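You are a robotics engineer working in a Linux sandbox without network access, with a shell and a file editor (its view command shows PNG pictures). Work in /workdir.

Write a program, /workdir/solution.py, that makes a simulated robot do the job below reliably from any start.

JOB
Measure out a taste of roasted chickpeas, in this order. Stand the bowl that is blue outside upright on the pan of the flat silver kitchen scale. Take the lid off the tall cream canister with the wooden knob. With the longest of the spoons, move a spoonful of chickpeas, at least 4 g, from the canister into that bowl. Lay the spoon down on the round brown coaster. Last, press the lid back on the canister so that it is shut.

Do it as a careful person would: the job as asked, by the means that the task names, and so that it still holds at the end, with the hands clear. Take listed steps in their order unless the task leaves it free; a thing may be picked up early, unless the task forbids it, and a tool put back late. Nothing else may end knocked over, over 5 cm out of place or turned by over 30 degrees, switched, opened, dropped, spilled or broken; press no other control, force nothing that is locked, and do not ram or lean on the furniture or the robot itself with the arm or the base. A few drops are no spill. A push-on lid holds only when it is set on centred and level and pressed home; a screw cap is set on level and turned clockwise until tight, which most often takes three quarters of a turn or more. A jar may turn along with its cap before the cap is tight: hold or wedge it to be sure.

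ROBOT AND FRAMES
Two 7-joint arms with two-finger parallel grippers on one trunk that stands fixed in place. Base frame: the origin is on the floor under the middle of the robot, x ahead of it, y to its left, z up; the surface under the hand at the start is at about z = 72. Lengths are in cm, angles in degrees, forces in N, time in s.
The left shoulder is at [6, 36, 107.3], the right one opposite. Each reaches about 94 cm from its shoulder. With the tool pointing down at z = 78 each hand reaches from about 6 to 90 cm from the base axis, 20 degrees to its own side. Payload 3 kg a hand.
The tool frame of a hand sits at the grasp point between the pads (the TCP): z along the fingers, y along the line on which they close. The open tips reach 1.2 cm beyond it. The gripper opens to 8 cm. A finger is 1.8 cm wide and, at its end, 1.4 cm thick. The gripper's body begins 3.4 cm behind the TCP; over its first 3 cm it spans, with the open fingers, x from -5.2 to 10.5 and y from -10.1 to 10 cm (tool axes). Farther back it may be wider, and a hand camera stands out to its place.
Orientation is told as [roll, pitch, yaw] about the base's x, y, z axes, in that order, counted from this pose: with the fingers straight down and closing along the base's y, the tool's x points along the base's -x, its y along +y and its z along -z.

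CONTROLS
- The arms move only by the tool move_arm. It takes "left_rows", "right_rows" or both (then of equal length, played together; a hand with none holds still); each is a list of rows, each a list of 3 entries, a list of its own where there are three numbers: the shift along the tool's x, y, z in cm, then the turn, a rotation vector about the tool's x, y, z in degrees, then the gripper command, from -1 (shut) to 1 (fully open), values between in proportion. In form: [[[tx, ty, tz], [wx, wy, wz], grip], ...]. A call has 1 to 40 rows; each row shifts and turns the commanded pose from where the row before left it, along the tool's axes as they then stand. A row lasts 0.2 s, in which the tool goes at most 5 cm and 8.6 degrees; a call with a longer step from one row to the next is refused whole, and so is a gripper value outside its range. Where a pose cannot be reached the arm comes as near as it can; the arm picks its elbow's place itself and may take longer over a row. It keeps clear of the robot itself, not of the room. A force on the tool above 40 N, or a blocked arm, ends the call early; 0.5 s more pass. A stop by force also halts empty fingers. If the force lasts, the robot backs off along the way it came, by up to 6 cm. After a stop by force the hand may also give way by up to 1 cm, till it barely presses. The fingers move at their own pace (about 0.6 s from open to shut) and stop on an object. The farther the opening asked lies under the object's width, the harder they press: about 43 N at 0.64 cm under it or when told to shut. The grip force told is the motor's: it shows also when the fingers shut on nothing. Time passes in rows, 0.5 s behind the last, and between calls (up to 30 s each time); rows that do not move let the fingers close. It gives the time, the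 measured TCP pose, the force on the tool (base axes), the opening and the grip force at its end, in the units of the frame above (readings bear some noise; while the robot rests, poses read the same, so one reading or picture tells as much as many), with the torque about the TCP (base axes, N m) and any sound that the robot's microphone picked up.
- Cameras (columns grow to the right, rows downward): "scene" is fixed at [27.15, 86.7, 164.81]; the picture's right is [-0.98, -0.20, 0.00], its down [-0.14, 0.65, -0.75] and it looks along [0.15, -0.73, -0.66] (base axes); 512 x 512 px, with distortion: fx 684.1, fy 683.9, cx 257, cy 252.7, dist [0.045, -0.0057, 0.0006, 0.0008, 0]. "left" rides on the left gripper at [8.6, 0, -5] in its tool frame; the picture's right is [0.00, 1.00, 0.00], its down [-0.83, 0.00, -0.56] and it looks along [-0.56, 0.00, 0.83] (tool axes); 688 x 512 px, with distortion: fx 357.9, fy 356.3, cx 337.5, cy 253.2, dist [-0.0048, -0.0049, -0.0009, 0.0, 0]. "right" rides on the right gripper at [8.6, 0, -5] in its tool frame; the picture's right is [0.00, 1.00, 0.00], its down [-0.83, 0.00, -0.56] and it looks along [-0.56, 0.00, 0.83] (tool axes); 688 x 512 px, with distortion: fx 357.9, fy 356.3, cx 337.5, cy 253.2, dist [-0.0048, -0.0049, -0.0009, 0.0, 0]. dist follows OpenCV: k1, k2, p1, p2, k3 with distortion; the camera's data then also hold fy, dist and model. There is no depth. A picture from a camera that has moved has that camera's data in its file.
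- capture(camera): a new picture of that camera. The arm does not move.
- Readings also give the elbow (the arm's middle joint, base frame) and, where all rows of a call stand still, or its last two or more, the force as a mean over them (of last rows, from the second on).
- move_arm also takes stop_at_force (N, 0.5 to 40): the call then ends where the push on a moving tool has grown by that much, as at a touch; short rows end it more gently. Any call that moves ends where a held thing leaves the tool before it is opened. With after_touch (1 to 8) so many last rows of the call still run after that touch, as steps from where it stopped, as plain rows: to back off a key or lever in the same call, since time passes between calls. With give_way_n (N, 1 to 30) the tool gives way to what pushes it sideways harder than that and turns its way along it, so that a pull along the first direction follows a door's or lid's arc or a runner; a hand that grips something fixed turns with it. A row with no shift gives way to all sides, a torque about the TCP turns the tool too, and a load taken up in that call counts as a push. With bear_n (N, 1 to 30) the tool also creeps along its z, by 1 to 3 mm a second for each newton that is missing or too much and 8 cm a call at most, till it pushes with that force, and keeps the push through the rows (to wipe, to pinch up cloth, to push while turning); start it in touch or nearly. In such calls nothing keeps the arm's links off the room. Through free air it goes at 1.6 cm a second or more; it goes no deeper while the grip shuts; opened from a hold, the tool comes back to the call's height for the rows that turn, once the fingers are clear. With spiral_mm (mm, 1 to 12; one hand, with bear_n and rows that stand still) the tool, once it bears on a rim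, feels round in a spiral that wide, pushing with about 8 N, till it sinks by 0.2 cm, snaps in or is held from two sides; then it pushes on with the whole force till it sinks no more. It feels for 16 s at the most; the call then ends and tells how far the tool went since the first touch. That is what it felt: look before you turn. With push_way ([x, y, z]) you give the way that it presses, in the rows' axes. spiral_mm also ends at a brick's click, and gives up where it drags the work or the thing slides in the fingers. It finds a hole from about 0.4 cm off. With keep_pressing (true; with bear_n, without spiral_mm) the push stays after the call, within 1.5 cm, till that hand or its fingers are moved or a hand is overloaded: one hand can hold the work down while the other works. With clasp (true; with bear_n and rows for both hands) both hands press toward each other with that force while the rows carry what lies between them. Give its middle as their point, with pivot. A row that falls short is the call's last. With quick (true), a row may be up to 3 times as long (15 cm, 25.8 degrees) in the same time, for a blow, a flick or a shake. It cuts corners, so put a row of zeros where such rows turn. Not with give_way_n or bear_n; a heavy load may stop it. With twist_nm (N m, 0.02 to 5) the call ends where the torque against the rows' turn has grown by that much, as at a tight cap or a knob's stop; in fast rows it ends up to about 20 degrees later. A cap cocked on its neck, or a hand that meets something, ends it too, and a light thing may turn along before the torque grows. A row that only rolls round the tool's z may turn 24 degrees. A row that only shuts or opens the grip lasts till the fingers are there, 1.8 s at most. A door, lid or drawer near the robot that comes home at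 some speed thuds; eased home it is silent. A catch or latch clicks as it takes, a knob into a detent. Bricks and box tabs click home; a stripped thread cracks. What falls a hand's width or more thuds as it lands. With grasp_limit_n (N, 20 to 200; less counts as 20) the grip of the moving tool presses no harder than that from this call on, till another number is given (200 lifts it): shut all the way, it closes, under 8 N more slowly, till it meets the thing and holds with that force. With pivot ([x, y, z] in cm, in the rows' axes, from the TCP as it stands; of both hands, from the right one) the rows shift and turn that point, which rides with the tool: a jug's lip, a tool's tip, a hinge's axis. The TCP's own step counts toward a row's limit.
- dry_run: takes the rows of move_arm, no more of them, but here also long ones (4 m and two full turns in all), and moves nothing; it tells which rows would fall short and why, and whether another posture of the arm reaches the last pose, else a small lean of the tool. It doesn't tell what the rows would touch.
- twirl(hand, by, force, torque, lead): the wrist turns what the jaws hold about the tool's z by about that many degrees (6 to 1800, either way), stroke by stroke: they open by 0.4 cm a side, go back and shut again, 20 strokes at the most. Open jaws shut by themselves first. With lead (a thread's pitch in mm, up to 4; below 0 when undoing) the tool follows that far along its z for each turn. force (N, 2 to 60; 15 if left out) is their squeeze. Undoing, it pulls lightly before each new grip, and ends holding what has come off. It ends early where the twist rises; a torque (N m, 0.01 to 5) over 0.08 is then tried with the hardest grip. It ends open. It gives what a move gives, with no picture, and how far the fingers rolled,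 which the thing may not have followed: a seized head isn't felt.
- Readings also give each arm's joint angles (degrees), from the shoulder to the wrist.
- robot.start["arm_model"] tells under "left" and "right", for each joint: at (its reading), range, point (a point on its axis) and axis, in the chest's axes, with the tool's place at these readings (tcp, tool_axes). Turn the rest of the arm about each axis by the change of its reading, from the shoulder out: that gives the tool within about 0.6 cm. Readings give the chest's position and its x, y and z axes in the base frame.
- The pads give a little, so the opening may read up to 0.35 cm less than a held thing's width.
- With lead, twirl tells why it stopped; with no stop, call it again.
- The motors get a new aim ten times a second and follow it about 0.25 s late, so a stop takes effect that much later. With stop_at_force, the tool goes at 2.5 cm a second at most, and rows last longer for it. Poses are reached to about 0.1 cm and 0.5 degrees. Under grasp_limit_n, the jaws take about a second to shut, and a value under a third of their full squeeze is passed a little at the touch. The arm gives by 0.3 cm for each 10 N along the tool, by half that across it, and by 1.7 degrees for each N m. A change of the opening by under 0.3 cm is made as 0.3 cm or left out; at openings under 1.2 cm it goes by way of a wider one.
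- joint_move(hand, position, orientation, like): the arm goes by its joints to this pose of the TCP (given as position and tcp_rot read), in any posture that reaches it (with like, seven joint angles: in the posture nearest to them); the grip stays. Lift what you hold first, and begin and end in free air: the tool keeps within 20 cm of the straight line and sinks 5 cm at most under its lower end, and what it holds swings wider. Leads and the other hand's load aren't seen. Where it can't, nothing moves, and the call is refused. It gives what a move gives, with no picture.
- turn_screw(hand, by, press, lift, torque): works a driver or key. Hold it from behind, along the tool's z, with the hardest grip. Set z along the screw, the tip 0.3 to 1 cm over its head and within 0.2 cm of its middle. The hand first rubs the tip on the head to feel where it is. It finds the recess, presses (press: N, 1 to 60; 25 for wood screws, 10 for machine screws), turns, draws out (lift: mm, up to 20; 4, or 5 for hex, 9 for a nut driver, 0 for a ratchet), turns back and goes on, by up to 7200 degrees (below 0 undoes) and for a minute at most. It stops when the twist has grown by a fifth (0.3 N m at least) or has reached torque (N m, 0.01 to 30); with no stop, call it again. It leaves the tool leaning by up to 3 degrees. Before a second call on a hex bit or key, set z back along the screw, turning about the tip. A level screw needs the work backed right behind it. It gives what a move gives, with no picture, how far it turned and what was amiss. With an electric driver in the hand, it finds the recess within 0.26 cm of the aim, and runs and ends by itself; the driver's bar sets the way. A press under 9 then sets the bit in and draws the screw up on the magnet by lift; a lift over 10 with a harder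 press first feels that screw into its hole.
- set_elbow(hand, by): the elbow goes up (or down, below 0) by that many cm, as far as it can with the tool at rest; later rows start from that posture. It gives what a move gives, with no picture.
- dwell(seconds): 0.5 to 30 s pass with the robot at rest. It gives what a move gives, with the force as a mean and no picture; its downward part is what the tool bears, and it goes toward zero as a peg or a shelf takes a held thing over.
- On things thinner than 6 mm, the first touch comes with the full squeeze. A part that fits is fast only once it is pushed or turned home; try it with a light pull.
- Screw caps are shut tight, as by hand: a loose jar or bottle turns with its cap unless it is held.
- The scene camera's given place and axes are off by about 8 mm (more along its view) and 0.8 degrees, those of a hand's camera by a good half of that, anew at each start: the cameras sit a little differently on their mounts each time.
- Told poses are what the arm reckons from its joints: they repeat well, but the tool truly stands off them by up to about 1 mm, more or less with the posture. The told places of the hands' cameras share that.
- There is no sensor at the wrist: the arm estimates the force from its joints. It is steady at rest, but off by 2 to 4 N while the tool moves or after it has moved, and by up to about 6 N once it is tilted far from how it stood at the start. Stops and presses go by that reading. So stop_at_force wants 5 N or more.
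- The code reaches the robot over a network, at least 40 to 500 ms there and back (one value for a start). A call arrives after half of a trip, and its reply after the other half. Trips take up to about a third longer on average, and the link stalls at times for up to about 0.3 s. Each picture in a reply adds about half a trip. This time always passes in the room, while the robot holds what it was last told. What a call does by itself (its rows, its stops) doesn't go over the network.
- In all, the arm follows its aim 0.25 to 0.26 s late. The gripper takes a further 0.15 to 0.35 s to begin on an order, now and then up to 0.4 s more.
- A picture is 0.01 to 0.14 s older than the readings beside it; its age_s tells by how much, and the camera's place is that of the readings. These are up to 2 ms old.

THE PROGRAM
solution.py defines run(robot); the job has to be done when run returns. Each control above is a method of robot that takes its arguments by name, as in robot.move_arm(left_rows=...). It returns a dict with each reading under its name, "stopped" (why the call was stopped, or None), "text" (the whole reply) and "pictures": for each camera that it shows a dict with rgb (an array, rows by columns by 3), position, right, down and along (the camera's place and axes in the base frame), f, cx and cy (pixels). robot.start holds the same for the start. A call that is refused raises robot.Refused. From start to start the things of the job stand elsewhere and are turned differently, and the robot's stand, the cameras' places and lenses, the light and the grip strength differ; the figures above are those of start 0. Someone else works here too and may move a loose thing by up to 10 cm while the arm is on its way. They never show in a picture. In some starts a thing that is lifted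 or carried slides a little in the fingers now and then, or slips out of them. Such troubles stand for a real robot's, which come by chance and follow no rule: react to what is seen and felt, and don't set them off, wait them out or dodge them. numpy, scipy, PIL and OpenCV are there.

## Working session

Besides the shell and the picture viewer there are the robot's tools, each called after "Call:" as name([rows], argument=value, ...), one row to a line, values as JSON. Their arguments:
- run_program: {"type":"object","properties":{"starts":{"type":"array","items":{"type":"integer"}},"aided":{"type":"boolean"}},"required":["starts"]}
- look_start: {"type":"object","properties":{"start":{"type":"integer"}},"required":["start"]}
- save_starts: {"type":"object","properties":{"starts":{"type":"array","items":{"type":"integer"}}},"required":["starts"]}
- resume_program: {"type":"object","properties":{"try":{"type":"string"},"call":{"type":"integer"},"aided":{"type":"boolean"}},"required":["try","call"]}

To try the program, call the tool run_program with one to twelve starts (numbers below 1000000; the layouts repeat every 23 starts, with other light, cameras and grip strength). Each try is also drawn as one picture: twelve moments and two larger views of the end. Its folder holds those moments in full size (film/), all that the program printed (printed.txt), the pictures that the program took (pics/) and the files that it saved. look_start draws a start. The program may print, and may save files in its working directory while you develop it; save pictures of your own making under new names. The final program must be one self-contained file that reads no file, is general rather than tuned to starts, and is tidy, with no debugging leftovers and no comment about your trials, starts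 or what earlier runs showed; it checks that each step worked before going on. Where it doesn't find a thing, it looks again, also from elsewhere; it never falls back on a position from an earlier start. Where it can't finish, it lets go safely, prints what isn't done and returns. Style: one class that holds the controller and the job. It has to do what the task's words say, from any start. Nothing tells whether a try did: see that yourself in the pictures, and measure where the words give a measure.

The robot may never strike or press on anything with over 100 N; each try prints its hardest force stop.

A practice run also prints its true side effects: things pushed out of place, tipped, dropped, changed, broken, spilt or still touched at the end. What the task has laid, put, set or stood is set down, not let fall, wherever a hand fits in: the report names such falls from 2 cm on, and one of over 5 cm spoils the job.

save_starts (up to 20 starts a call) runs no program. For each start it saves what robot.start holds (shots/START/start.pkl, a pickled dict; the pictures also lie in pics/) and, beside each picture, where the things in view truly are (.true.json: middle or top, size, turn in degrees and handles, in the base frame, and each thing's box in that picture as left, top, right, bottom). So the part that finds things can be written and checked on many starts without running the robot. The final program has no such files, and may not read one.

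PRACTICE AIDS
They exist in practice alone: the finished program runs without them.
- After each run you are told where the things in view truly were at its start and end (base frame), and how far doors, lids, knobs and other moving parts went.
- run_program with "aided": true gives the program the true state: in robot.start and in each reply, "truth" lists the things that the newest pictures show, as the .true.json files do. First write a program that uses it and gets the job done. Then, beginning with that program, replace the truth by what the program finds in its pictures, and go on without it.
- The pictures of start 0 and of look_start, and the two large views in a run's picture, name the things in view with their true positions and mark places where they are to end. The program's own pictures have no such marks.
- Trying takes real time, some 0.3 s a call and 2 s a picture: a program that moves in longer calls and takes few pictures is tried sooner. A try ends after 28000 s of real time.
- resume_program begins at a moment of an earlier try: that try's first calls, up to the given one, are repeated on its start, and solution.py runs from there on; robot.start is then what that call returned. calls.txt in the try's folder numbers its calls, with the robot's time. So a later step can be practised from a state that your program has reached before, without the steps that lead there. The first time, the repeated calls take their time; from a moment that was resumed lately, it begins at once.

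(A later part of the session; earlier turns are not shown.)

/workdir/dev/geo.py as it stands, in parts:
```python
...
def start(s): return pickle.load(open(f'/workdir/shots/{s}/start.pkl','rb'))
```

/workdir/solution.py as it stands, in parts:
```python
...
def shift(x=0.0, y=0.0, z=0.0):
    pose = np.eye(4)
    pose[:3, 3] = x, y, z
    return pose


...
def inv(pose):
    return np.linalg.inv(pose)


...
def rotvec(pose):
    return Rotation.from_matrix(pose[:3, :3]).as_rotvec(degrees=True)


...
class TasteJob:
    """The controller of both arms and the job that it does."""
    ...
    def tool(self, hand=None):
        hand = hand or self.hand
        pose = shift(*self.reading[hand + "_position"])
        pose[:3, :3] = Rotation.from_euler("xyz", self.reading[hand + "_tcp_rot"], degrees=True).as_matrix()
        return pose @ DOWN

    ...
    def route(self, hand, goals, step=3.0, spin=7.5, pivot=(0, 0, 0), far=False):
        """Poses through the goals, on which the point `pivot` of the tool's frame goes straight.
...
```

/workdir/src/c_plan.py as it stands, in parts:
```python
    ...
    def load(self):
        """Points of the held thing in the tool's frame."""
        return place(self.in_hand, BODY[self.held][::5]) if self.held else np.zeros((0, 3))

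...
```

```bash
cd /workdir && awk '{n=substr($1,2)+0; if(n>=104&&n<=172)print}' runs/012_start60/log.txt | tr -d ",'" | cut -c1-230; echo; awk '{n=substr($1,2)+0; if(n>=108&&n<=140)print}' runs/012_start63/log.txt | tr -d ",'" | cut -c1-260; cat runs/012_start63/printed.txt
```

```text
[104 153s]  mv l 8  [52.04 -9.96 98.87] d=0.05/0.3 F [0.2 0.6 0.0] w 4.56 q [33 24 19 99 -31 63 -68] tw=-73  
[105 153s] look p36 canister True [0.67/186 0.67/186 0.46/83] moved=0.09 err=[-0.04 0.05 0.05] tilt=0/0
[105 153s] fill p36 5.0
[105 153s] STEP serve
[106 157s]  mv l 18  [34.51 -3.61 86.39] d=0.16/0.4 F [1.1 -0.8 0.2] w 2.57 q [41 11 13 140 -5 29 43] tw=39  
[107 157s] look p37 spoon True [0.49/107 0.94/182 0.23/53 0.49/86] moved=1.26 err=[-0.17 0.19 0.0] tilt=0/0 yaw=-0
[108 160s]  mv l 3  [34.5 -2.64 83.29] d=0.08/0.5 F [-0.1 -0.3 0.4] w 2.57 q [43 15 10 141 -7 25 54] tw=49  
[109 164s]  mv l 14 {stop_at_force: 7.0} [34.5 -2.61 76.3] d=0.05/0.2 F [0.8 -1.2 0.8] w 2.57 q [45 26 6 139 -10 15 56] tw=48  
[110 164s] look p38 spoon True [0.92/245] moved=0.02 err=[-0.18 0.21 0.0] tilt=0/0 yaw=-0
[111 167s]  mv l 10 {stop_at_force: 5} [34.44 -2.59 73.23] d=0.43/0.4 F [-0.3 -0.8 1.5] w 2.57 q [47 32 5 137 -12 12 57] tw=48  row 10 (left hand): the force on the tool passed its limit at 40 N (th
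[112 167s]  mv l 1  [34.41 -2.6 73.33] d=0.06/0.0 F [-0.4 -0.3 1.1] w 2.57 q [47 31 5 137 -12 12 57] tw=48  
[113 169s]  mv l 3  [34.41 -2.6 73.34] d=0.01/0.0 F [-0.7 -0.1 1.1] w 0.62 q [47 31 5 137 -12 12 57] tw=48  
[114 169s] grasp p39 spoon True [0.91/128 0.91/129] err=[-0.18 0.11 0.0] tilt=0/5 yaw=-0 in_hand [-0.56 -0.04  1.34] bias [0.02 0.01 0.06] [ 0.  -1.1 -0.1]
[115 171s]  mv l 4  [34.45 -2.55 76.36] d=0.07/0.0 F [0.3 -0.8 -0.9] w 0.62 q [45 26 6 139 -10 15 56] tw=48  
[116 171s] hold p40 spoon [0.82/115 0.91/128] [-0.02 -0.05  0.07] [-0.   0.6  0.1] err=[-0.18 0.0 -0.05] tilt=1/5 yaw=-2
[117 174s]  mv l 12  [34.81 14.04 75.21] d=0.05/0.2 F [1.7 -1.2 -0.4] w 0.62 q [35 20 0 159 -10 0 46] tw=39  
[118 174s] hold p41 spoon [0.91/129 0.94/132] [ 0. -0.  0.] [-0.  0.  0.] err=[-0.2 -0.04 0.0] tilt=0/5 yaw=-1
[119 177s]  mv l 7 {stop_at_force: 6} [34.85 13.88 73.41] d=0.12/0.5 F [-0.3 -0.2 0.4] w 0.62 q [38 24 -2 158 -9 -3 47] tw=39  
[120 179s]  mv l 3  [34.82 13.95 73.37] d=0.09/0.0 F [0.5 -0.6 0.9] w 2.61 q [38 24 -2 158 -9 -3 47] tw=39  
[121 181s]  mv l 10  [34.81 13.97 86.36] d=0.02/0.0 F [0.0 0.2 -0.1] w 2.61 q [31 -5 7 164 1 21 39] tw=40  
[122 181s] look p42 spoon True [0.93/176] moved=0.11 err=[-0.14 0.12 0.0] tilt=0/0 yaw=-0
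[123 183s]  mv l 4  [39.9 14.08 86.58] d=0.08/0.5 F [0.3 -0.7 0.1] w 2.61 q [28 6 2 143 13 49 21] tw=21  
[124 183s] look p43 spoon True [0.97/194] moved=0.10 err=[-0.09 0.2 0.0] tilt=0/0 yaw=-0
[125 184s]  mv l 2  [39.93 14.26 83.47] d=0.07/0.1 F [0.2 -1.8 0.4] w 2.61 q [28 11 2 144 15 44 19] tw=19  
[126 188s]  mv l 14 {stop_at_force: 7.0} [39.95 14.24 76.66] d=0.12/0.1 F [1.2 0.0 -0.4] w 2.61 q [27 22 3 142 17 35 16] tw=15  
[127 188s] look p44 spoon True [0.99/275] moved=0.08 err=[-0.17 0.21 0.0] tilt=0/0 yaw=-0
[128 191s]  mv l 10 {stop_at_force: 5} [39.93 14.21 73.43] d=0.40/0.2 F [0.9 -0.5 1.4] w 2.61 q [27 28 4 140 18 31 16] tw=13  row 10 (left hand): the force on the tool changed by as much as was as
[129 192s]  mv l 1  [39.92 14.22 73.57] d=0.02/0.1 F [0.8 -0.5 0.6] w 2.61 q [27 27 4 140 18 31 16] tw=13  
[130 193s]  mv l 3  [39.92 14.22 73.57] d=0.00/0.1 F [0.8 -0.3 1.0] w 0.97 q [27 27 4 140 18 31 16] tw=13  
[131 193s] grasp p45 spoon True [0.97/179 0.94/173] err=[-0.17 0.11 0.0] tilt=0/0 yaw=-0 in_hand [3.68 0.05 3.02] bias [0.04 0.   0.21] [-0.  -1.9  0. ]
[132 195s]  mv l 4  [39.91 14.23 76.56] d=0.02/0.1 F [0.2 0.3 -0.7] w 0.97 q [27 22 3 142 17 34 17] tw=15  
[133 195s] hold p46 spoon [0.94/177 0.95/178] [-0.  0.  0.] [ 0.  0. -0.] err=[-0.18 0.14 -0.02] tilt=0/0 yaw=1
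[134 204s]  mv l 37  [46.96 -15.33 88.06] d=0.18/0.3 F [-0.2 0.1 1.9] w 0.97 q [40 32 18 107 -54 46 -71] tw=-77  
[135 204s] hold p47 spoon [0.68/126 0.96/175] [-0.18 -0.11  0.02] [-0.   1.2  0.3] err=[0.01 -0.02 0.04] tilt=10/8 yaw=-0
[136 204s] look p48 canister True [0.78/120] moved=0.11 err=[-0.05 -0.06 0.05] tilt=0/0
[137 206s]  mv l 2  [47.14 -15.38 88.3] d=0.07/0.4 F [-1.6 1.5 -1.7] w 0.97 q [38 32 19 107 -52 45 -74] tw=-80  
[138 208s]  mv l 11  [50.56 -14.62 98.79] d=0.18/0.2 F [1.7 -1.4 -0.2] w 0.97 q [14 46 40 75 3 84 -118] tw=-131  
[139 212s]  mv l 14 {stop_at_force: 7.0} [50.7 -14.49 92.23] d=0.00/0.7 F [1.3 -1.1 2.1] w 0.97 q [14 51 38 76 2 79 -120] tw=-133  
[140 215s]  mv l 15 {stop_at_force: 10} [52.61 -14.0 88.2] d=0.08/0.5 F [-0.1 -0.8 1.1] w 0.97 q [16 51 35 79 -4 70 -120] tw=-134  
[141 222s]  mv l 32 {stop_at_force: 10} [47.16 -15.34 87.76] d=0.13/0.4 F [0.6 -0.1 -1.0] w 0.97 q [44 32 12 107 -50 43 -74] tw=-79  
[142 222s] hold p49 spoon [0.77/141 0.94/186] [0.14 0.03 0.13] [ 0.  -9.3  0.5] err=[0.13 -0.05 -0.02] tilt=1/3 yaw=0
[143 225s]  mv l 5  [46.99 -15.47 87.8] d=0.06/0.2 F [1.0 -1.0 -1.4] w 0.97 q [50 32 8 107 -60 46 -64] tw=-66  
[144 229s]  mv l 26  [33.5 -21.4 89.5] d=6.28/1.8 F [1.9 0.5 -0.7] w 0.97 q [60 31 15 104 -52 61 -54] tw=-58  
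[144 229s] ERROR the left hand stopped short: out of reach [serve:1114 pour:1088 hover:981 carry:971 travel:354 go:320]
[144 229s] RECOVER 
[145 230s]  mv l 3  [33.47 -21.35 91.48] d=0.06/0.0 F [-0.2 -0.4 -0.6] w 0.97 q [59 29 15 104 -51 62 -56] tw=-59  
[146 231s]  mv l 9  [33.19 -21.52 91.0] d=7.25/1.8 F [-0.6 0.2 -0.1] w 0.97 q [60 30 15 104 -51 62 -55] tw=-59  
[146 231s] ERROR the left hand stopped short: out of reach [serve:1114 pour:1088 hover:981 carry:971 travel:354 go:320]
[146 231s] RECOVER 
[147 232s]  mv l 3  [33.2 -21.51 92.96] d=0.04/0.6 F [-0.7 -0.1 -3.2] w 0.97 q [59 28 16 104 -50 64 -56] tw=-60  
[148 233s]  mv l 10  [32.66 -21.75 91.99] d=7.82/1.3 F [0.0 -1.1 -1.0] w 0.97 q [60 29 16 104 -51 63 -55] tw=-59  
[148 233s] ERROR the left hand stopped short: out of reach [serve:1114 pour:1088 hover:981 carry:971 travel:354 go:320]
[148 233s] RECOVER 
[149 235s]  mv l 3  [32.67 -21.74 93.95] d=0.04/0.0 F [-1.2 0.3 -1.8] w 0.97 q [60 27 16 104 -50 65 -57] tw=-60  
[150 236s]  mv l 11  [32.29 -21.85 92.8] d=8.42/1.4 F [-0.2 -0.1 0.7] w 0.97 q [60 28 16 104 -50 64 -55] tw=-59  
[150 236s] ERROR the left hand stopped short: out of reach [serve:1114 pour:1088 hover:981 carry:971 travel:354 go:320]
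[150 236s] RECOVER 
[151 237s]  mv l 3  [32.29 -21.83 94.85] d=0.05/0.1 F [0.6 -0.1 -1.5] w 0.97 q [60 27 16 103 -49 66 -57] tw=-61  
[152 238s]  mv l 12  [31.91 -22.09 93.57] d=9.00/1.1 F [0.7 0.7 -0.3] w 0.97 q [60 28 16 103 -49 65 -56] tw=-60  
[152 238s] ERROR the left hand stopped short: out of reach [serve:1114 pour:1088 hover:981 carry:971 travel:354 go:320]
[152 238s] RECOVER 
[153 239s]  mv l 3  [31.96 -22.07 95.62] d=0.07/0.1 F [0.9 -0.1 -0.9] w 0.97 q [60 26 17 103 -48 67 -57] tw=-61  
[154 240s]  mv l 12  [31.59 -22.16 94.22] d=9.54/1.1 F [0.7 0.0 -0.3] w 0.97 q [60 28 17 103 -49 66 -56] tw=-60  
[154 240s] ERROR the left hand stopped short: out of reach [serve:1114 pour:1088 hover:981 carry:971 travel:354 go:320]
[154 240s] STEP withdraw
[155 241s]  mv l 40  [31.6 -22.16 94.26] d=23.89/53.0 F [1.1 0.1 0.0] w 0.97 q [60 28 17 103 -49 66 -56] tw=-60  
[155 241s] ERROR the left hand stopped short: out of reach [withdraw:1149 put_aside:1011 carry:971 travel:354 go:320]
[155 241s] RECOVER 
[156 242s]  mv l 3  [31.47 -22.15 96.26] d=0.13/0.4 F [0.6 0.0 -1.3] w 0.97 q [60 26 17 102 -48 68 -57] tw=-61  
[157 244s]  mv l 40  [30.52 -21.69 95.68] d=23.35/49.8 F [1.0 0.0 -1.4] w 0.97 q [60 26 18 104 -47 68 -55] tw=-59  
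[157 244s] ERROR the left hand stopped short: out of reach [withdraw:1149 put_aside:1011 carry:971 travel:354 go:320]
[157 244s] RECOVER 
[158 245s]  mv l 3  [30.51 -21.66 97.72] d=0.05/0.0 F [0.1 0.2 -2.1] w 0.97 q [60 24 18 103 -46 70 -57] tw=-60  
[159 247s]  mv l 40  [29.41 -21.02 96.97] d=23.54/48.1 F [0.8 1.0 -1.1] w 0.97 q [61 24 18 104 -45 70 -54] tw=-58  
[159 247s] ERROR the left hand stopped short: out of reach [withdraw:1149 put_aside:1011 carry:971 travel:354 go:320]
[159 247s] RECOVER 
[160 248s]  mv l 3  [29.35 -21.01 98.97] d=0.06/0.0 F [0.5 0.4 -1.9] w 0.97 q [60 22 19 104 -44 72 -55] tw=-59  
[161 249s]  mv l 40  [28.33 -19.94 97.75] d=31.44/61.3 F [-0.5 -1.4 0.3] w 0.97 q [61 22 19 105 -43 72 -52] tw=-56  
[161 249s] ERROR the left hand stopped short: out of reach [withdraw:1149 put_aside:1011 carry:971 travel:354 go:320]
[161 249s] RECOVER 
[162 250s]  mv l 3  [28.32 -19.96 99.71] d=0.05/0.0 F [0.9 0.7 -0.4] w 0.97 q [61 20 19 104 -42 74 -53] tw=-57  
[163 252s]  mv l 40  [27.32 -18.84 98.23] d=31.12/57.6 F [0.3 -0.7 -1.0] w 0.97 q [61 20 19 106 -40 74 -49] tw=-53  
[163 252s] ERROR the left hand stopped short: out of reach [withdraw:1149 put_aside:1011 carry:971 travel:354 go:320]
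[163 252s] RECOVER 
[164 253s]  mv l 3  [27.31 -18.82 100.26] d=0.04/0.0 F [0.1 0.2 -0.3] w 0.97 q [61 19 20 106 -40 76 -51] tw=-54  
[165 262s]  mv l 39  [30.42 2.21 75.44] d=0.18/0.2 F [-0.8 -0.7 -0.6] w 0.97 q [51 28 7 133 -26 47 -10] tw=-14  
[166 262s] hold p50 spoon [0.98/198 0.98/195] [-0.  0.  0.] [0. 0. 0.] err=[0.05 0.13 0.05] tilt=0/2 yaw=0
[167 264s]  mv l 7 {stop_at_force: 6} [30.62 2.2 73.76] d=0.08/0.0 F [0.0 -1.6 0.2] w 0.97 q [51 31 6 132 -26 45 -10] tw=-13  
[168 266s]  mv l 3  [30.63 2.19 73.76] d=0.01/0.1 F [-0.1 -2.2 -0.1] w 2.57 q [51 31 6 132 -26 45 -10] tw=-13  
[169 269s]  mv l 10  [30.63 2.19 86.71] d=0.05/0.0 F [0.7 0.8 -0.9] w 2.57 q [48 12 11 135 -19 59 -17] tw=-19  
[170 269s] look p51 spoon True [0.86/163] moved=0.10 err=[0.01 0.02 0.0] tilt=0/4 yaw=-0
[171 273s]  mv l 19  [31.98 51.99 115.03] d=0.04/0.4 F [1.7 -0.5 -0.7] w 2.57 q [2 -52 -24 147 -19 84 -11] tw=-31  

[108 187s] look p36 lid True [1.00/177] moved=0.08 err=[-0.18 0.15 0.0] tilt=0/0
[109 188s]  mv r 2  [74.36 -19.67 85.99] d=0.06/0.4 F [0.2 -0.4 0.4] w 4.56 q [-134 -51 138 87 38 57 -112] tw=91  
[110 192s]  mv r 15 {stop_at_force: 7.0} [74.38 -19.66 78.97] d=0.06/0.4 F [0.1 0.0 0.0] w 4.56 q [-134 -59 139 86 45 53 -114] tw=91  
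[111 192s] look p37 lid True [0.93/176] moved=0.13 err=[-0.3 0.2 0.0] tilt=0/0
[112 194s]  mv r 9 {stop_at_force: 7.0} [74.23 -19.62 75.96] d=0.03/0.5 F [0.5 -0.3 0.6] w 4.56 q [-134 -62 139 85 48 51 -116] tw=92  
[113 196s]  mv r 3  [74.23 -19.63 75.95] d=0.01/0.0 F [-0.1 -0.2 0.6] w 1.95 q [-134 -62 139 85 48 51 -116] tw=92  
[114 196s] grasp p38 lid True [0.98/116 0.87/127] err=[-0.1 0.3 0.0] tilt=0/0 in_hand [-0.04  0.25  3.95] bias [ 0.    0.01 -0.07] [0.4 0.3 0. ]
[115 198s]  mv r 7  [74.17 -19.59 78.48] d=0.08/0.0 F [0.1 0.3 -1.6] w 1.95 q [-133 -60 138 86 47 52 -116] tw=92  
[116 198s] hold p39 lid [0.85/124 0.83/123] [ 0. -0. -0.] [ 0.  0. -0.] err=[-0.25 0.3 0.03] tilt=0/0
[117 202s]  mv r 16  [73.63 -5.39 92.5] d=0.13/0.2 F [0.9 -1.5 -0.2] w 1.95 q [-126 -54 134 73 38 68 -114] tw=96  
[118 202s] hold p40 lid [0.82/121 0.82/121] [ 0. -0. -0.] [ 0.  0. -0.] err=[-0.29 0.14 0.05] tilt=0/0
[119 202s] look p41 canister True [0.93/85] moved=0.17 err=[-0.17 0.07 0.05] tilt=0/0
[120 204s]  mv r 2  [73.64 -5.41 92.52] d=0.06/0.2 F [0.9 -1.6 -0.1] w 1.95 q [-126 -54 134 74 38 68 -114] tw=96  
[121 208s]  mv r 21 {stop_at_force: 8} [73.71 -5.53 89.37] d=1.92/0.5 F [0.0 -1.1 -0.4] w 1.95 q [-126 -56 135 74 40 65 -114] tw=96  row 17 (right hand): the force on the tool changed by as much as was a
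[122 211s]  mv r 5 {bear_n: 12 spiral_mm: 7} [73.78 -5.41 88.02] d=1.36/1.0 F [0.2 -0.2 1.0] w 1.95 q [-126 -57 135 75 41 63 -114] tw=95 snap row 5 (right hand): it sank and bears again or is held from two sides
[123 212s]  mv r 8 {bear_n: 20} [73.87 -5.38 87.98] d=0.10/0.2 F [0.3 0.1 0.1] w 1.95 q [-126 -57 135 75 41 63 -114] tw=95 pop row 5 (right hand): the force on the tool passed its limit at 40 N (th
[124 214s]  mv r 3  [73.87 -5.35 88.03] d=0.06/0.1 F [-1.0 -0.8 1.5] w 4.68 q [-126 -57 135 75 41 63 -114] tw=95 snap 
[125 216s]  mv r 10  [73.93 -5.3 100.94] d=0.12/0.1 F [-0.2 0.3 -0.7] w 4.65 q [-125 -50 130 69 37 76 -112] tw=95  
[126 216s] look p42 lid True [0.85/149] moved=0.12 err=[-0.19 0.2 0.0] tilt=0/0
[126 216s] STEP withdraw
[127 222s]  mv r 22  [31.92 -52.08 114.95] d=0.12/0.0 F [0.9 0.3 -0.3] w 4.65 q [-73 -56 29 147 24 86 -57] tw=32  
Done, with 7 g of chickpeas in the bowl.
[333.0, 'fill 4.2', 340.0]
```

View /workdir/runs/012_start60/film.png

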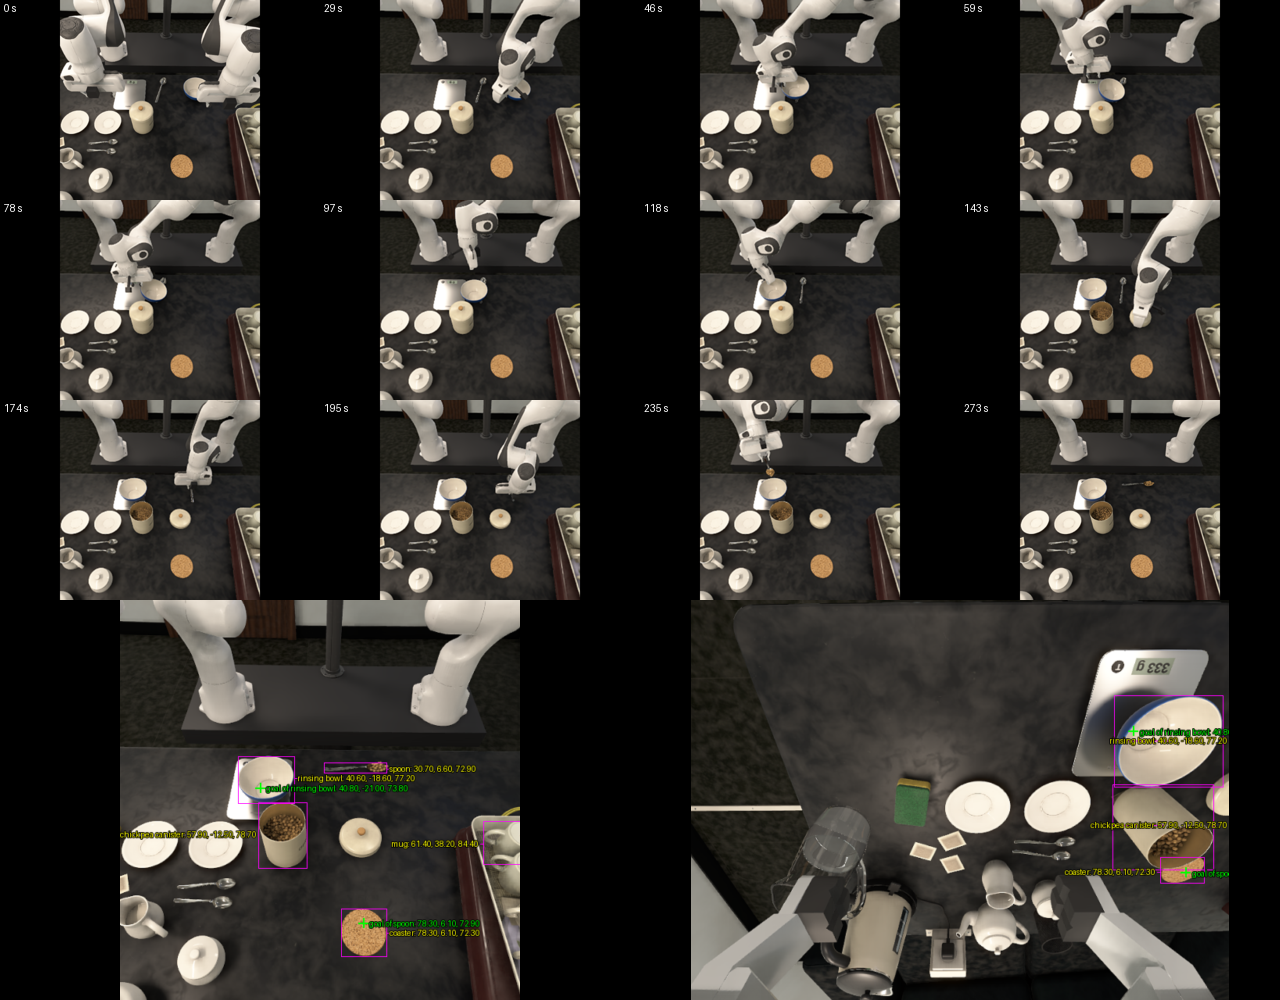

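```bash
cd /workdir && python3 -c "
import pickle,glob
f=sorted(glob.glob('shots/*/start.pkl'))[0]
s=pickle.load(open(f,'rb'))
for h in ('left','right'):
    m=s['arm_model'][h]
    print(h, m.keys() if isinstance(m,dict) else type(m))
    for j in m['joints']: print(j)
"; sed -n 140,147p runs/012_start60/calls.txt | cut -c1-400; grep -rn "dry_run" dev/*.py dev/old* 2>/dev/null | head; ls dev runs
```

```text
left dict_keys(['at', 'range', 'point', 'axis', 'slides', 'tcp', 'tool_axes'])
140 215.4 s move_arm
141 222.5 s move_arm
142 222.6 s capture
143 224.6 s move_arm
144 228.9 s move_arm
145 230.2 s move_arm
146 231.0 s move_arm
147 232.3 s move_arm
dev/e1.py:36:    print(robot.dry_run(left_rows=[[[0,0,-10],[0,0,0],1],[[-100,0,0],[0,0,0],1]]))
dev:
base.py
bowlprof.py
build.sh
calib.pkl
clutter.pkl
debug.py
digits.pkl
droop.pkl
e1.py
e2.py
e3.py
e4.py
e5.py
e6.py
e7.py
e8.py
e9.py
geo.py
glyphs.txt
lg.sh
m0.png
m1.png
m2.png
m3.png
mont.py
mounts.pkl
ov.py
s0.txt
s1.txt
side.py
sim.py
stress.py
sub.py
summ.py
t.png
t1.py
t10.py
t11.py
t12.py
t13.py
t14.py
t15.py
t16.py
t17.py
t18.py
t19.py
t2.png
t2.py
t20.py
t21.py
t22.py
t23.py
t24.py
t25.py
t26.py
t27.py
t3.py
t4.py
t5.py
t6.py
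t7.py
t8.py
t9.py
tile.py
vt.py
z.png
z.py
z2.png

runs:
003_start0
004_start0
005_start0
006_start0
007_start1
007_start2
007_start3
007_start5
008_start0
008_start11
008_start14
008_start18
008_start19
008_start4
008_start6
008_start8
009_start0
009_start17
009_start2
009_start5
010_start46
010_start47
010_start48
010_start49
010_start50
010_start51
010_start52
010_start53
011_start54
011_start55
011_start56
011_start57
011_start58
011_start59
011_start60
011_start61
012_start57
012_start60
012_start61
012_start62
012_start63
012_start64
012_start65
012_start66Traceback (most recent call last):
  File "<string>", line 8, in <module>
    for j in m['joints']: print(j)
             ~^^^^^^^^^^
KeyError: 'joints'
```

```bash
cd /workdir && cat src/*.py > solution.py && cat >> solution.py <<'EOF'

def run(robot):
    import time
    j=TasteJob(robot); j.hand='left'
    t=j.tool(); print(j.reading['left_position'], j.reading['left_tcp_rot'], j.reading['left_elbow'], j.reading['right_elbow'], j.reading['right_position'])
    def dry(goals):
        path=goals
        steps=[inv(a)@b for a,b in zip([j.tool(),*path],path)]
        t0=time.time(); r=robot.dry_run(left_rows=[[s[:3,3].tolist(),rotvec(s).tolist(),-1] for s in steps])
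        print({k:(v if k!='pictures' else list(v)) for k,v in r.items()}, round(time.time()-t0,1))
    dry([shift(-18,-9,2)@t])
    dry(j.route('left',[shift(-18,-9,2)@t],2.0))
    dry([shift(-8,-3,2)@t])
    dry([shift(-8,-3,2)@t, shift(60,0,0)@t, shift(0,0,5)@t])
    r=robot.move_arm(left_rows=[[s[:3,3].tolist(),rotvec(s).tolist(),-1] for p in [j.route('left',[shift(-18,-9,2)@t],2.0)] for s in [inv(a)@b for a,b in zip([t,*p],p)]])
    print(r['text'])
EOF
```

```text
(no output)
```

Call:
resume_program(try="012_start60", call=143, aided=true)

```text
start 60: the program ran to its end; ended at 228 s after 5 calls; force stops 1, the hardest at 40 N; side effects: spilled 16 ml or g; dessert spoon is still touched; something was spilt; picture: runs/013_start60/film.png
truly, at the start (base frame, cm): rinsing bowl middle [38.1, 16.4, 75.4], turned -168.0 degrees; kitchen scale pan top [40.8, -21.0, 73.8], turned -90.0 degrees; chickpea canister middle [58.0, -12.5, 78.7], turned 171.0 degrees; spoon middle [35.0, -3.9, 72.9], turned 165.0 degrees; coaster middle [78.3, 6.1, 72.3], turned 158.0 degrees; lid middle [58.0, -12.5, 86.3], turned 171.0 degrees; mug middle [61.4, 38.2, 84.4], turned -114.0 degrees; mug middle [68.3, 37.5, 84.4], turned -128.0 degrees; saucer middle [57.5, -30.5, 72.9], turned -90.0 degrees; teaspoon middle [68.0, -31.0, 72.7], turned 93.0 degrees; tea cup middle [77.2, 38.1, 83.6], turned -97.0 degrees; teaspoon middle [72.0, -31.0, 72.7], turned 86.0 degrees; milk jug middle [78.0, -40.0, 77.0], turned 60.0 degrees; tea cup middle [84.7, 37.4, 83.6], turned -92.0 degrees; sugar bowl lid middle [85.0, -27.5, 79.6], turned -90.0 degrees; saucer middle [57.5, -47.0, 72.9], turned -90.0 degrees
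truly, at the end (base frame, cm): rinsing bowl middle [40.6, -18.6, 77.2], turned 148.0 degrees; kitchen scale pan top [40.8, -21.0, 73.8], turned -90.0 degrees; chickpea canister middle [57.9, -12.5, 78.7], turned 171.0 degrees; spoon middle [38.0, -21.1, 89.1], turned 15.0 degrees; coaster middle [78.3, 6.1, 72.3], turned 158.0 degrees; kitchen scale tare button middle [30.4, -26.5, 73.9], slid to -0.0 (shut 0.0, open 0.2); kitchen scale middle [39.0, -21.0, 72.9], turned -90.0 degrees; saucer middle [57.5, -30.5, 72.9], turned -90.0 degrees; saucer middle [57.5, -47.0, 72.9], turned -90.0 degrees; teaspoon middle [68.0, -31.0, 72.7], turned 93.0 degrees; lid middle [54.6, 6.8, 74.2], turned 171.0 degrees; teaspoon middle [72.0, -31.0, 72.7], turned 86.0 degrees
truly, parts that move: kitchen scale tare button slides from 0 (shut) to 2 (open) mm: -0 at the start, -0 to -0 on the way, -0 at the end
top_z': [85.5, 89.7], 'handles': [[48.8, -15.0, 87.3]]}, {'name': 'coaster', 'centre': [78.3, 6.1, 72.3], 'size': [10.0, 10.0, 0.6], 'yaw': 158.0, 'tilt': 0, 'foot_top_z': [72.0, 72.6]}, {'name': 'kitchen scale', 'centre': [39.0, -21.0, 72.9], 'size': [17.0, 22.0, 1.8], 'yaw': -90.0, 'tilt': 0, 'foot_top_z': [72.0, 73.8]}, {'name': 'saucer', 'centre': [57.5, -30.5, 72.9], 'size': [13.5, 13.3, 1.8], 'yaw': -90.0, 'tilt': 0, 'foot_top_z': [72.0, 73.8]}, {'name': 'lid', 'centre': [54.6, 6.8, 74.2], 'size': [11.2, 11.2, 4.4], 'yaw': 171.0, 'tilt': 0, 'foot_top_z': [72.0, 76.4], 'handles': [[54.6, 6.8, 75.9]]}, {'name': 'teaspoon', 'centre': [68.0, -31.0, 72.7], 'size': [14.0, 2.9, 1.4], 'yaw': 93.0, 'tilt': 0, 'foot_top_z': [72.0, 73.4], 'handles': [[68.1, -32.9, 72.7]]}, {'name': 'teaspoon', 'centre': [72.0, -31.0, 72.7], 'size': [14.0, 2.9, 1.4], 'yaw': 86.0, 'tilt': 0, 'foot_top_z':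 [72.0, 73.4], 'handles': [[71.9, -32.9, 72.7]]}, {'name': 'saucer', 'centre': [57.5, -47.0, 72.9], 'size': [13.5, 13.3, 1.8], 'yaw': -90.0, 'tilt': 0, 'foot_top_z': [72.0, 73.8]}, {'name': 'sugar bowl lid', 'centre': [85.0, -27.5, 79.6], 'size': [7.8, 7.8, 3.6], 'yaw': -90.0, 'tilt': 0, 'foot_top_z': [77.8, 81.4], 'handles': [[85.0, -27.5, 81.0]]}, {'name': 'milk jug', 'centre': [78.0, -40.0, 77.0], 'size': [11.5, 7.5, 10.0], 'yaw': 60.0, 'tilt': 0, 'foot_top_z': [72.0, 82.0], 'handles': [[80.7, -35.4, 78.4]]}, {'name': 'sugar bowl', 'centre': [85.0, -27.5, 75.2], 'size': [8.9, 8.9, 6.5], 'yaw': -90.0, 'tilt': 0, 'foot_top_z': [72.0, 78.5]}], 'pictures': []} 1.3
clock: 227.6
left_position: [33.67, -22.24, 89.29]
left_tcp_rot: [0.4, 36.3, -165.1]
left_wrist_force: [0.5, -0.3, -0.4]
left_moment: [0.05, 0.47, 0.2]
left_gripper_width: 0.97
left_gripper_force: 28.6
left_joint angles: [59.4, 31.3, 14.5, 104.9, -55.3, 57.1, -56.9]
left_elbow: [16.12, 14.91, 130.11]
left hand out of reach, approached as far as the arm can: row 9 (row 9: the arm would meet the other arm; short by 1.6 cm and 0.0 degrees)
right_position: [31.9, -51.9, 114.85]
right_tcp_rot: [0.2, 0.1, -0.2]
right_wrist_force: [1.1, -1.1, 0.6]
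right_moment: [-0.03, 0.17, -0.1]
right_gripper_width: 8.0
right_gripper_force: 0.0
right_joint angles: [-24.1, -47.5, -5.7, 148.2, -4.1, 79.4, -26.9]
right_elbow: [-10.6, -29.5, 134.7]
left joints allow a turn about the tool's z of: [150.0, -30.0]
chest position: [-0.0, -0.0, 107.31]
chest axes: [[1.0, 0.0, 0.0], [0.0, 1.0, 0.0], [0.0, 0.0, 1.0]]
stops so far: 1, the hardest at 40 N
```

```bash
cd /workdir && python3 - <<'EOF'
import re
t=open('runs/013_start60/printed.txt').read()
for line in t.split('\n')[:6]:
    print(re.sub(r"'truth': \[.*\}\]","",line)[:1500]); print()
EOF
```

```text
[46.98, -15.47, 87.78] [0.4, 36.3, -165.1] [20.31, 17.39, 130.0] [-10.6, -29.5, 134.7] [31.92, -51.9, 114.84]

{'stopped': None, 'text': 'left hand would fall short: row 1 (row 1: the arm would meet the other arm; short by 5.3 cm and 0.0 degrees; no clear posture reaches the last pose from here; it does with the tool turned by [-11.0, 8.0, -6.0] degrees about the base axes)', 'left hand would fall short': 'row 1 (row 1: the arm would meet the other arm; short by 5.3 cm and 0.0 degrees; no clear posture reaches the last pose from here; it does with the tool turned by [-11.0, 8.0, -6.0] degrees about the base axes)', , 'pictures': []} 0.9

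{'stopped': None, 'text': 'left hand would fall short: row 9, 10, 11 (row 9: the arm would meet the other arm; short by 1.6 cm and 0.0 degrees; no clear posture reaches the last pose from here; it does with the tool turned by [-11.0, 8.0, -6.0] degrees about the base axes)', 'left hand would fall short': 'row 9, 10, 11 (row 9: the arm would meet the other arm; short by 1.6 cm and 0.0 degrees; no clear posture reaches the last pose from here; it does with the tool turned by [-11.0, 8.0, -6.0] degrees about the base axes)', , 'pictures': []} 0.9

{'stopped': None, 'text': 'every row is in reach', 'every row is in reach': '', , 'pictures': []} 0.5

{'stopped': None, 'text': 'left hand would fall short: row 2, 3 (row 2: the arm is stretched; short by 31.7 cm and 0.0 degrees; another posture of the arm reaches the last pose)', 'left hand would fall short': 'row 2, 3 (row 2: the arm is stretched; short by 31.7 cm and 0.0 degrees; another posture of the arm reaches the last pose)', , 'pictures': []} 1.3

clock: 227.6
```

```bash
cd /workdir && echo "--40N"; grep -H "passed its limit" runs/01[0-2]*/log.txt | tr -d ",'" | sed -E 's/runs\///; s/\/log.txt//; s/q \[[-0-9 ]*\] tw=[-0-9]*//' | cut -c1-140; echo "--out of reach"; grep -H "out of reach" runs/0*/log.txt | sed -E 's/runs\///; s/\/log.txt//' | cut -c1-170 | awk -F: '{if(c[$1]++<2)print}'; echo "--lid"; for d in runs/01[0-2]*; do grep -E "stop_at_force': 8|bear_n" $d/log.txt | tr -d ",'" | sed -E 's/q \[[-0-9 ]*\] tw=[-0-9]*//; s/row [0-9].*//; s/ mv . [0-9]+//; s/\[[-0-9.]+ [-0-9.]+ ([0-9.]+)\] d=/z\1 d=/; s/F \[[-0-9.]+ [-0-9.]+ /Fz/; s/^\[[0-9]+ [0-9]+s\]//; s/w [0-9.]+//; s/d=[0-9./]+//; s/  +/ /g' | tr '\n' '|' | cut -c1-230; echo " $d"; done
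```

```text
--40N
012_start60:[111 167s]  mv l 10 {stop_at_force: 5} [34.44 -2.59 73.23] d=0.43/0.4 F [-0.3 -0.8 1.5] w 2.57   row 10 (left hand): the force o
012_start63:[123 212s]  mv r 8 {bear_n: 20} [73.87 -5.38 87.98] d=0.10/0.2 F [0.3 0.1 0.1] w 1.95  pop row 5 (right hand): the force on the 
--out of reach
009_start2:    raise RuntimeError(f"the {self.hand} hand stopped short: {self.reading['stopped'] or 'out of reach'}")
009_start2:RuntimeError: the left hand stopped short: out of reach
009_start5:    raise RuntimeError(f"the {self.hand} hand stopped short: {self.reading['stopped'] or 'out of reach'}")
009_start5:RuntimeError: the right hand stopped short: out of reach
011_start61:[121 252s] ERROR the right hand stopped short: out of reach ['serve:1068', 'enough_served:1064', 'weigh:828', 'lookouts:811', 'travel:345', 'go:312']
011_start61:[126 262s] ERROR the right hand stopped short: out of reach ['withdraw:1110', 'put_aside:972', 'carry:933', 'travel:345', 'go:312']
012_start60:[144 229s] ERROR the left hand stopped short: out of reach ['serve:1114', 'pour:1088', 'hover:981', 'carry:971', 'travel:354', 'go:320']
012_start60:[146 231s] ERROR the left hand stopped short: out of reach ['serve:1114', 'pour:1088', 'hover:981', 'carry:971', 'travel:354', 'go:320']
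--lid
 {stop_at_force: 8} z88.22 Fz-1.3] | {bear_n: 30} z87.94 Fz29.2] snap |
 runs/010_start46
 {stop_at_force: 8} z88.05 Fz3.1] snap | {bear_n: 20} z88.04 Fz18.6] |
 runs/010_start47
 {stop_at_force: 8} z88.29 Fz1.0] | {bear_n: 30} z88.1 Fz29.0] snap |
 runs/010_start48
 {stop_at_force: 8} z88.08 Fz-0.1] snap | {bear_n: 20} z88.08 Fz20.5] |
 runs/010_start49
 runs/010_start50
 {stop_at_force: 8} z88.16 Fz0.1] | {bear_n: 30} z88.04 Fz28.4] snap |
 runs/010_start51
 {stop_at_force: 8} z88.21 Fz0.5] | {bear_n: 30} z88.09 Fz29.5] snap |
 runs/010_start52
 {stop_at_force: 8} z88.1 Fz-0.5] | {bear_n: 30} z88.05 Fz29.2] snap |
 runs/010_start53
 {stop_at_force: 8} z88.01 Fz1.6] | {bear_n: 30} z88.0 Fz29.8] snap |
 runs/011_start54
 {stop_at_force: 8} z88.08 Fz-0.3] snap | {bear_n: 20} z88.08 Fz20.9] |
 runs/011_start55
 {stop_at_force: 8} z88.21 Fz0.4] | {bear_n: 30} z88.01 Fz30.3] snap |
 runs/011_start56
 {stop_at_force: 8} z89.34 Fz1.0] | {bear_n: 12 spiral_mm: 7} z87.94 Fz1.9] | {bear_n: 30} z87.92 Fz30.6] snap |
 runs/011_start57
 {stop_at_force: 8} z88.21 Fz-1.7] snap | {bear_n: 20} z88.17 Fz17.5] |
 runs/011_start58
 {stop_at_force: 8} z88.04 Fz-1.6] snap | {bear_n: 20} z88.06 Fz20.0] |
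 runs/011_start59
 runs/011_start60
 runs/011_start61
 {stop_at_force: 8} z89.3 Fz-1.6] | {bear_n: 12 spiral_mm: 7} z88.06 Fz0.5] snap | {bear_n: 20} z88.05 Fz19.5] |
 runs/012_start57
 runs/012_start60
 {stop_at_force: 8} z88.09 Fz-1.4] | {bear_n: 30} z88.06 Fz30.1] snap |
 runs/012_start61
 {stop_at_force: 8} z87.97 Fz-0.8] snap | {bear_n: 20} z87.96 Fz20.5] |
 runs/012_start62
 {stop_at_force: 8} z89.37 Fz-0.4] | {bear_n: 12 spiral_mm: 7} z88.02 Fz1.0] snap | {bear_n: 20} z87.98 Fz0.1] pop |
 runs/012_start63
 {stop_at_force: 8} z88.05 Fz1.6] | {bear_n: 30} z88.02 Fz28.1] snap |
 runs/012_start64
 {stop_at_force: 8} z88.23 Fz-0.2] | {bear_n: 30} z88.08 Fz29.7] snap |
 runs/012_start65
 runs/012_start66
```

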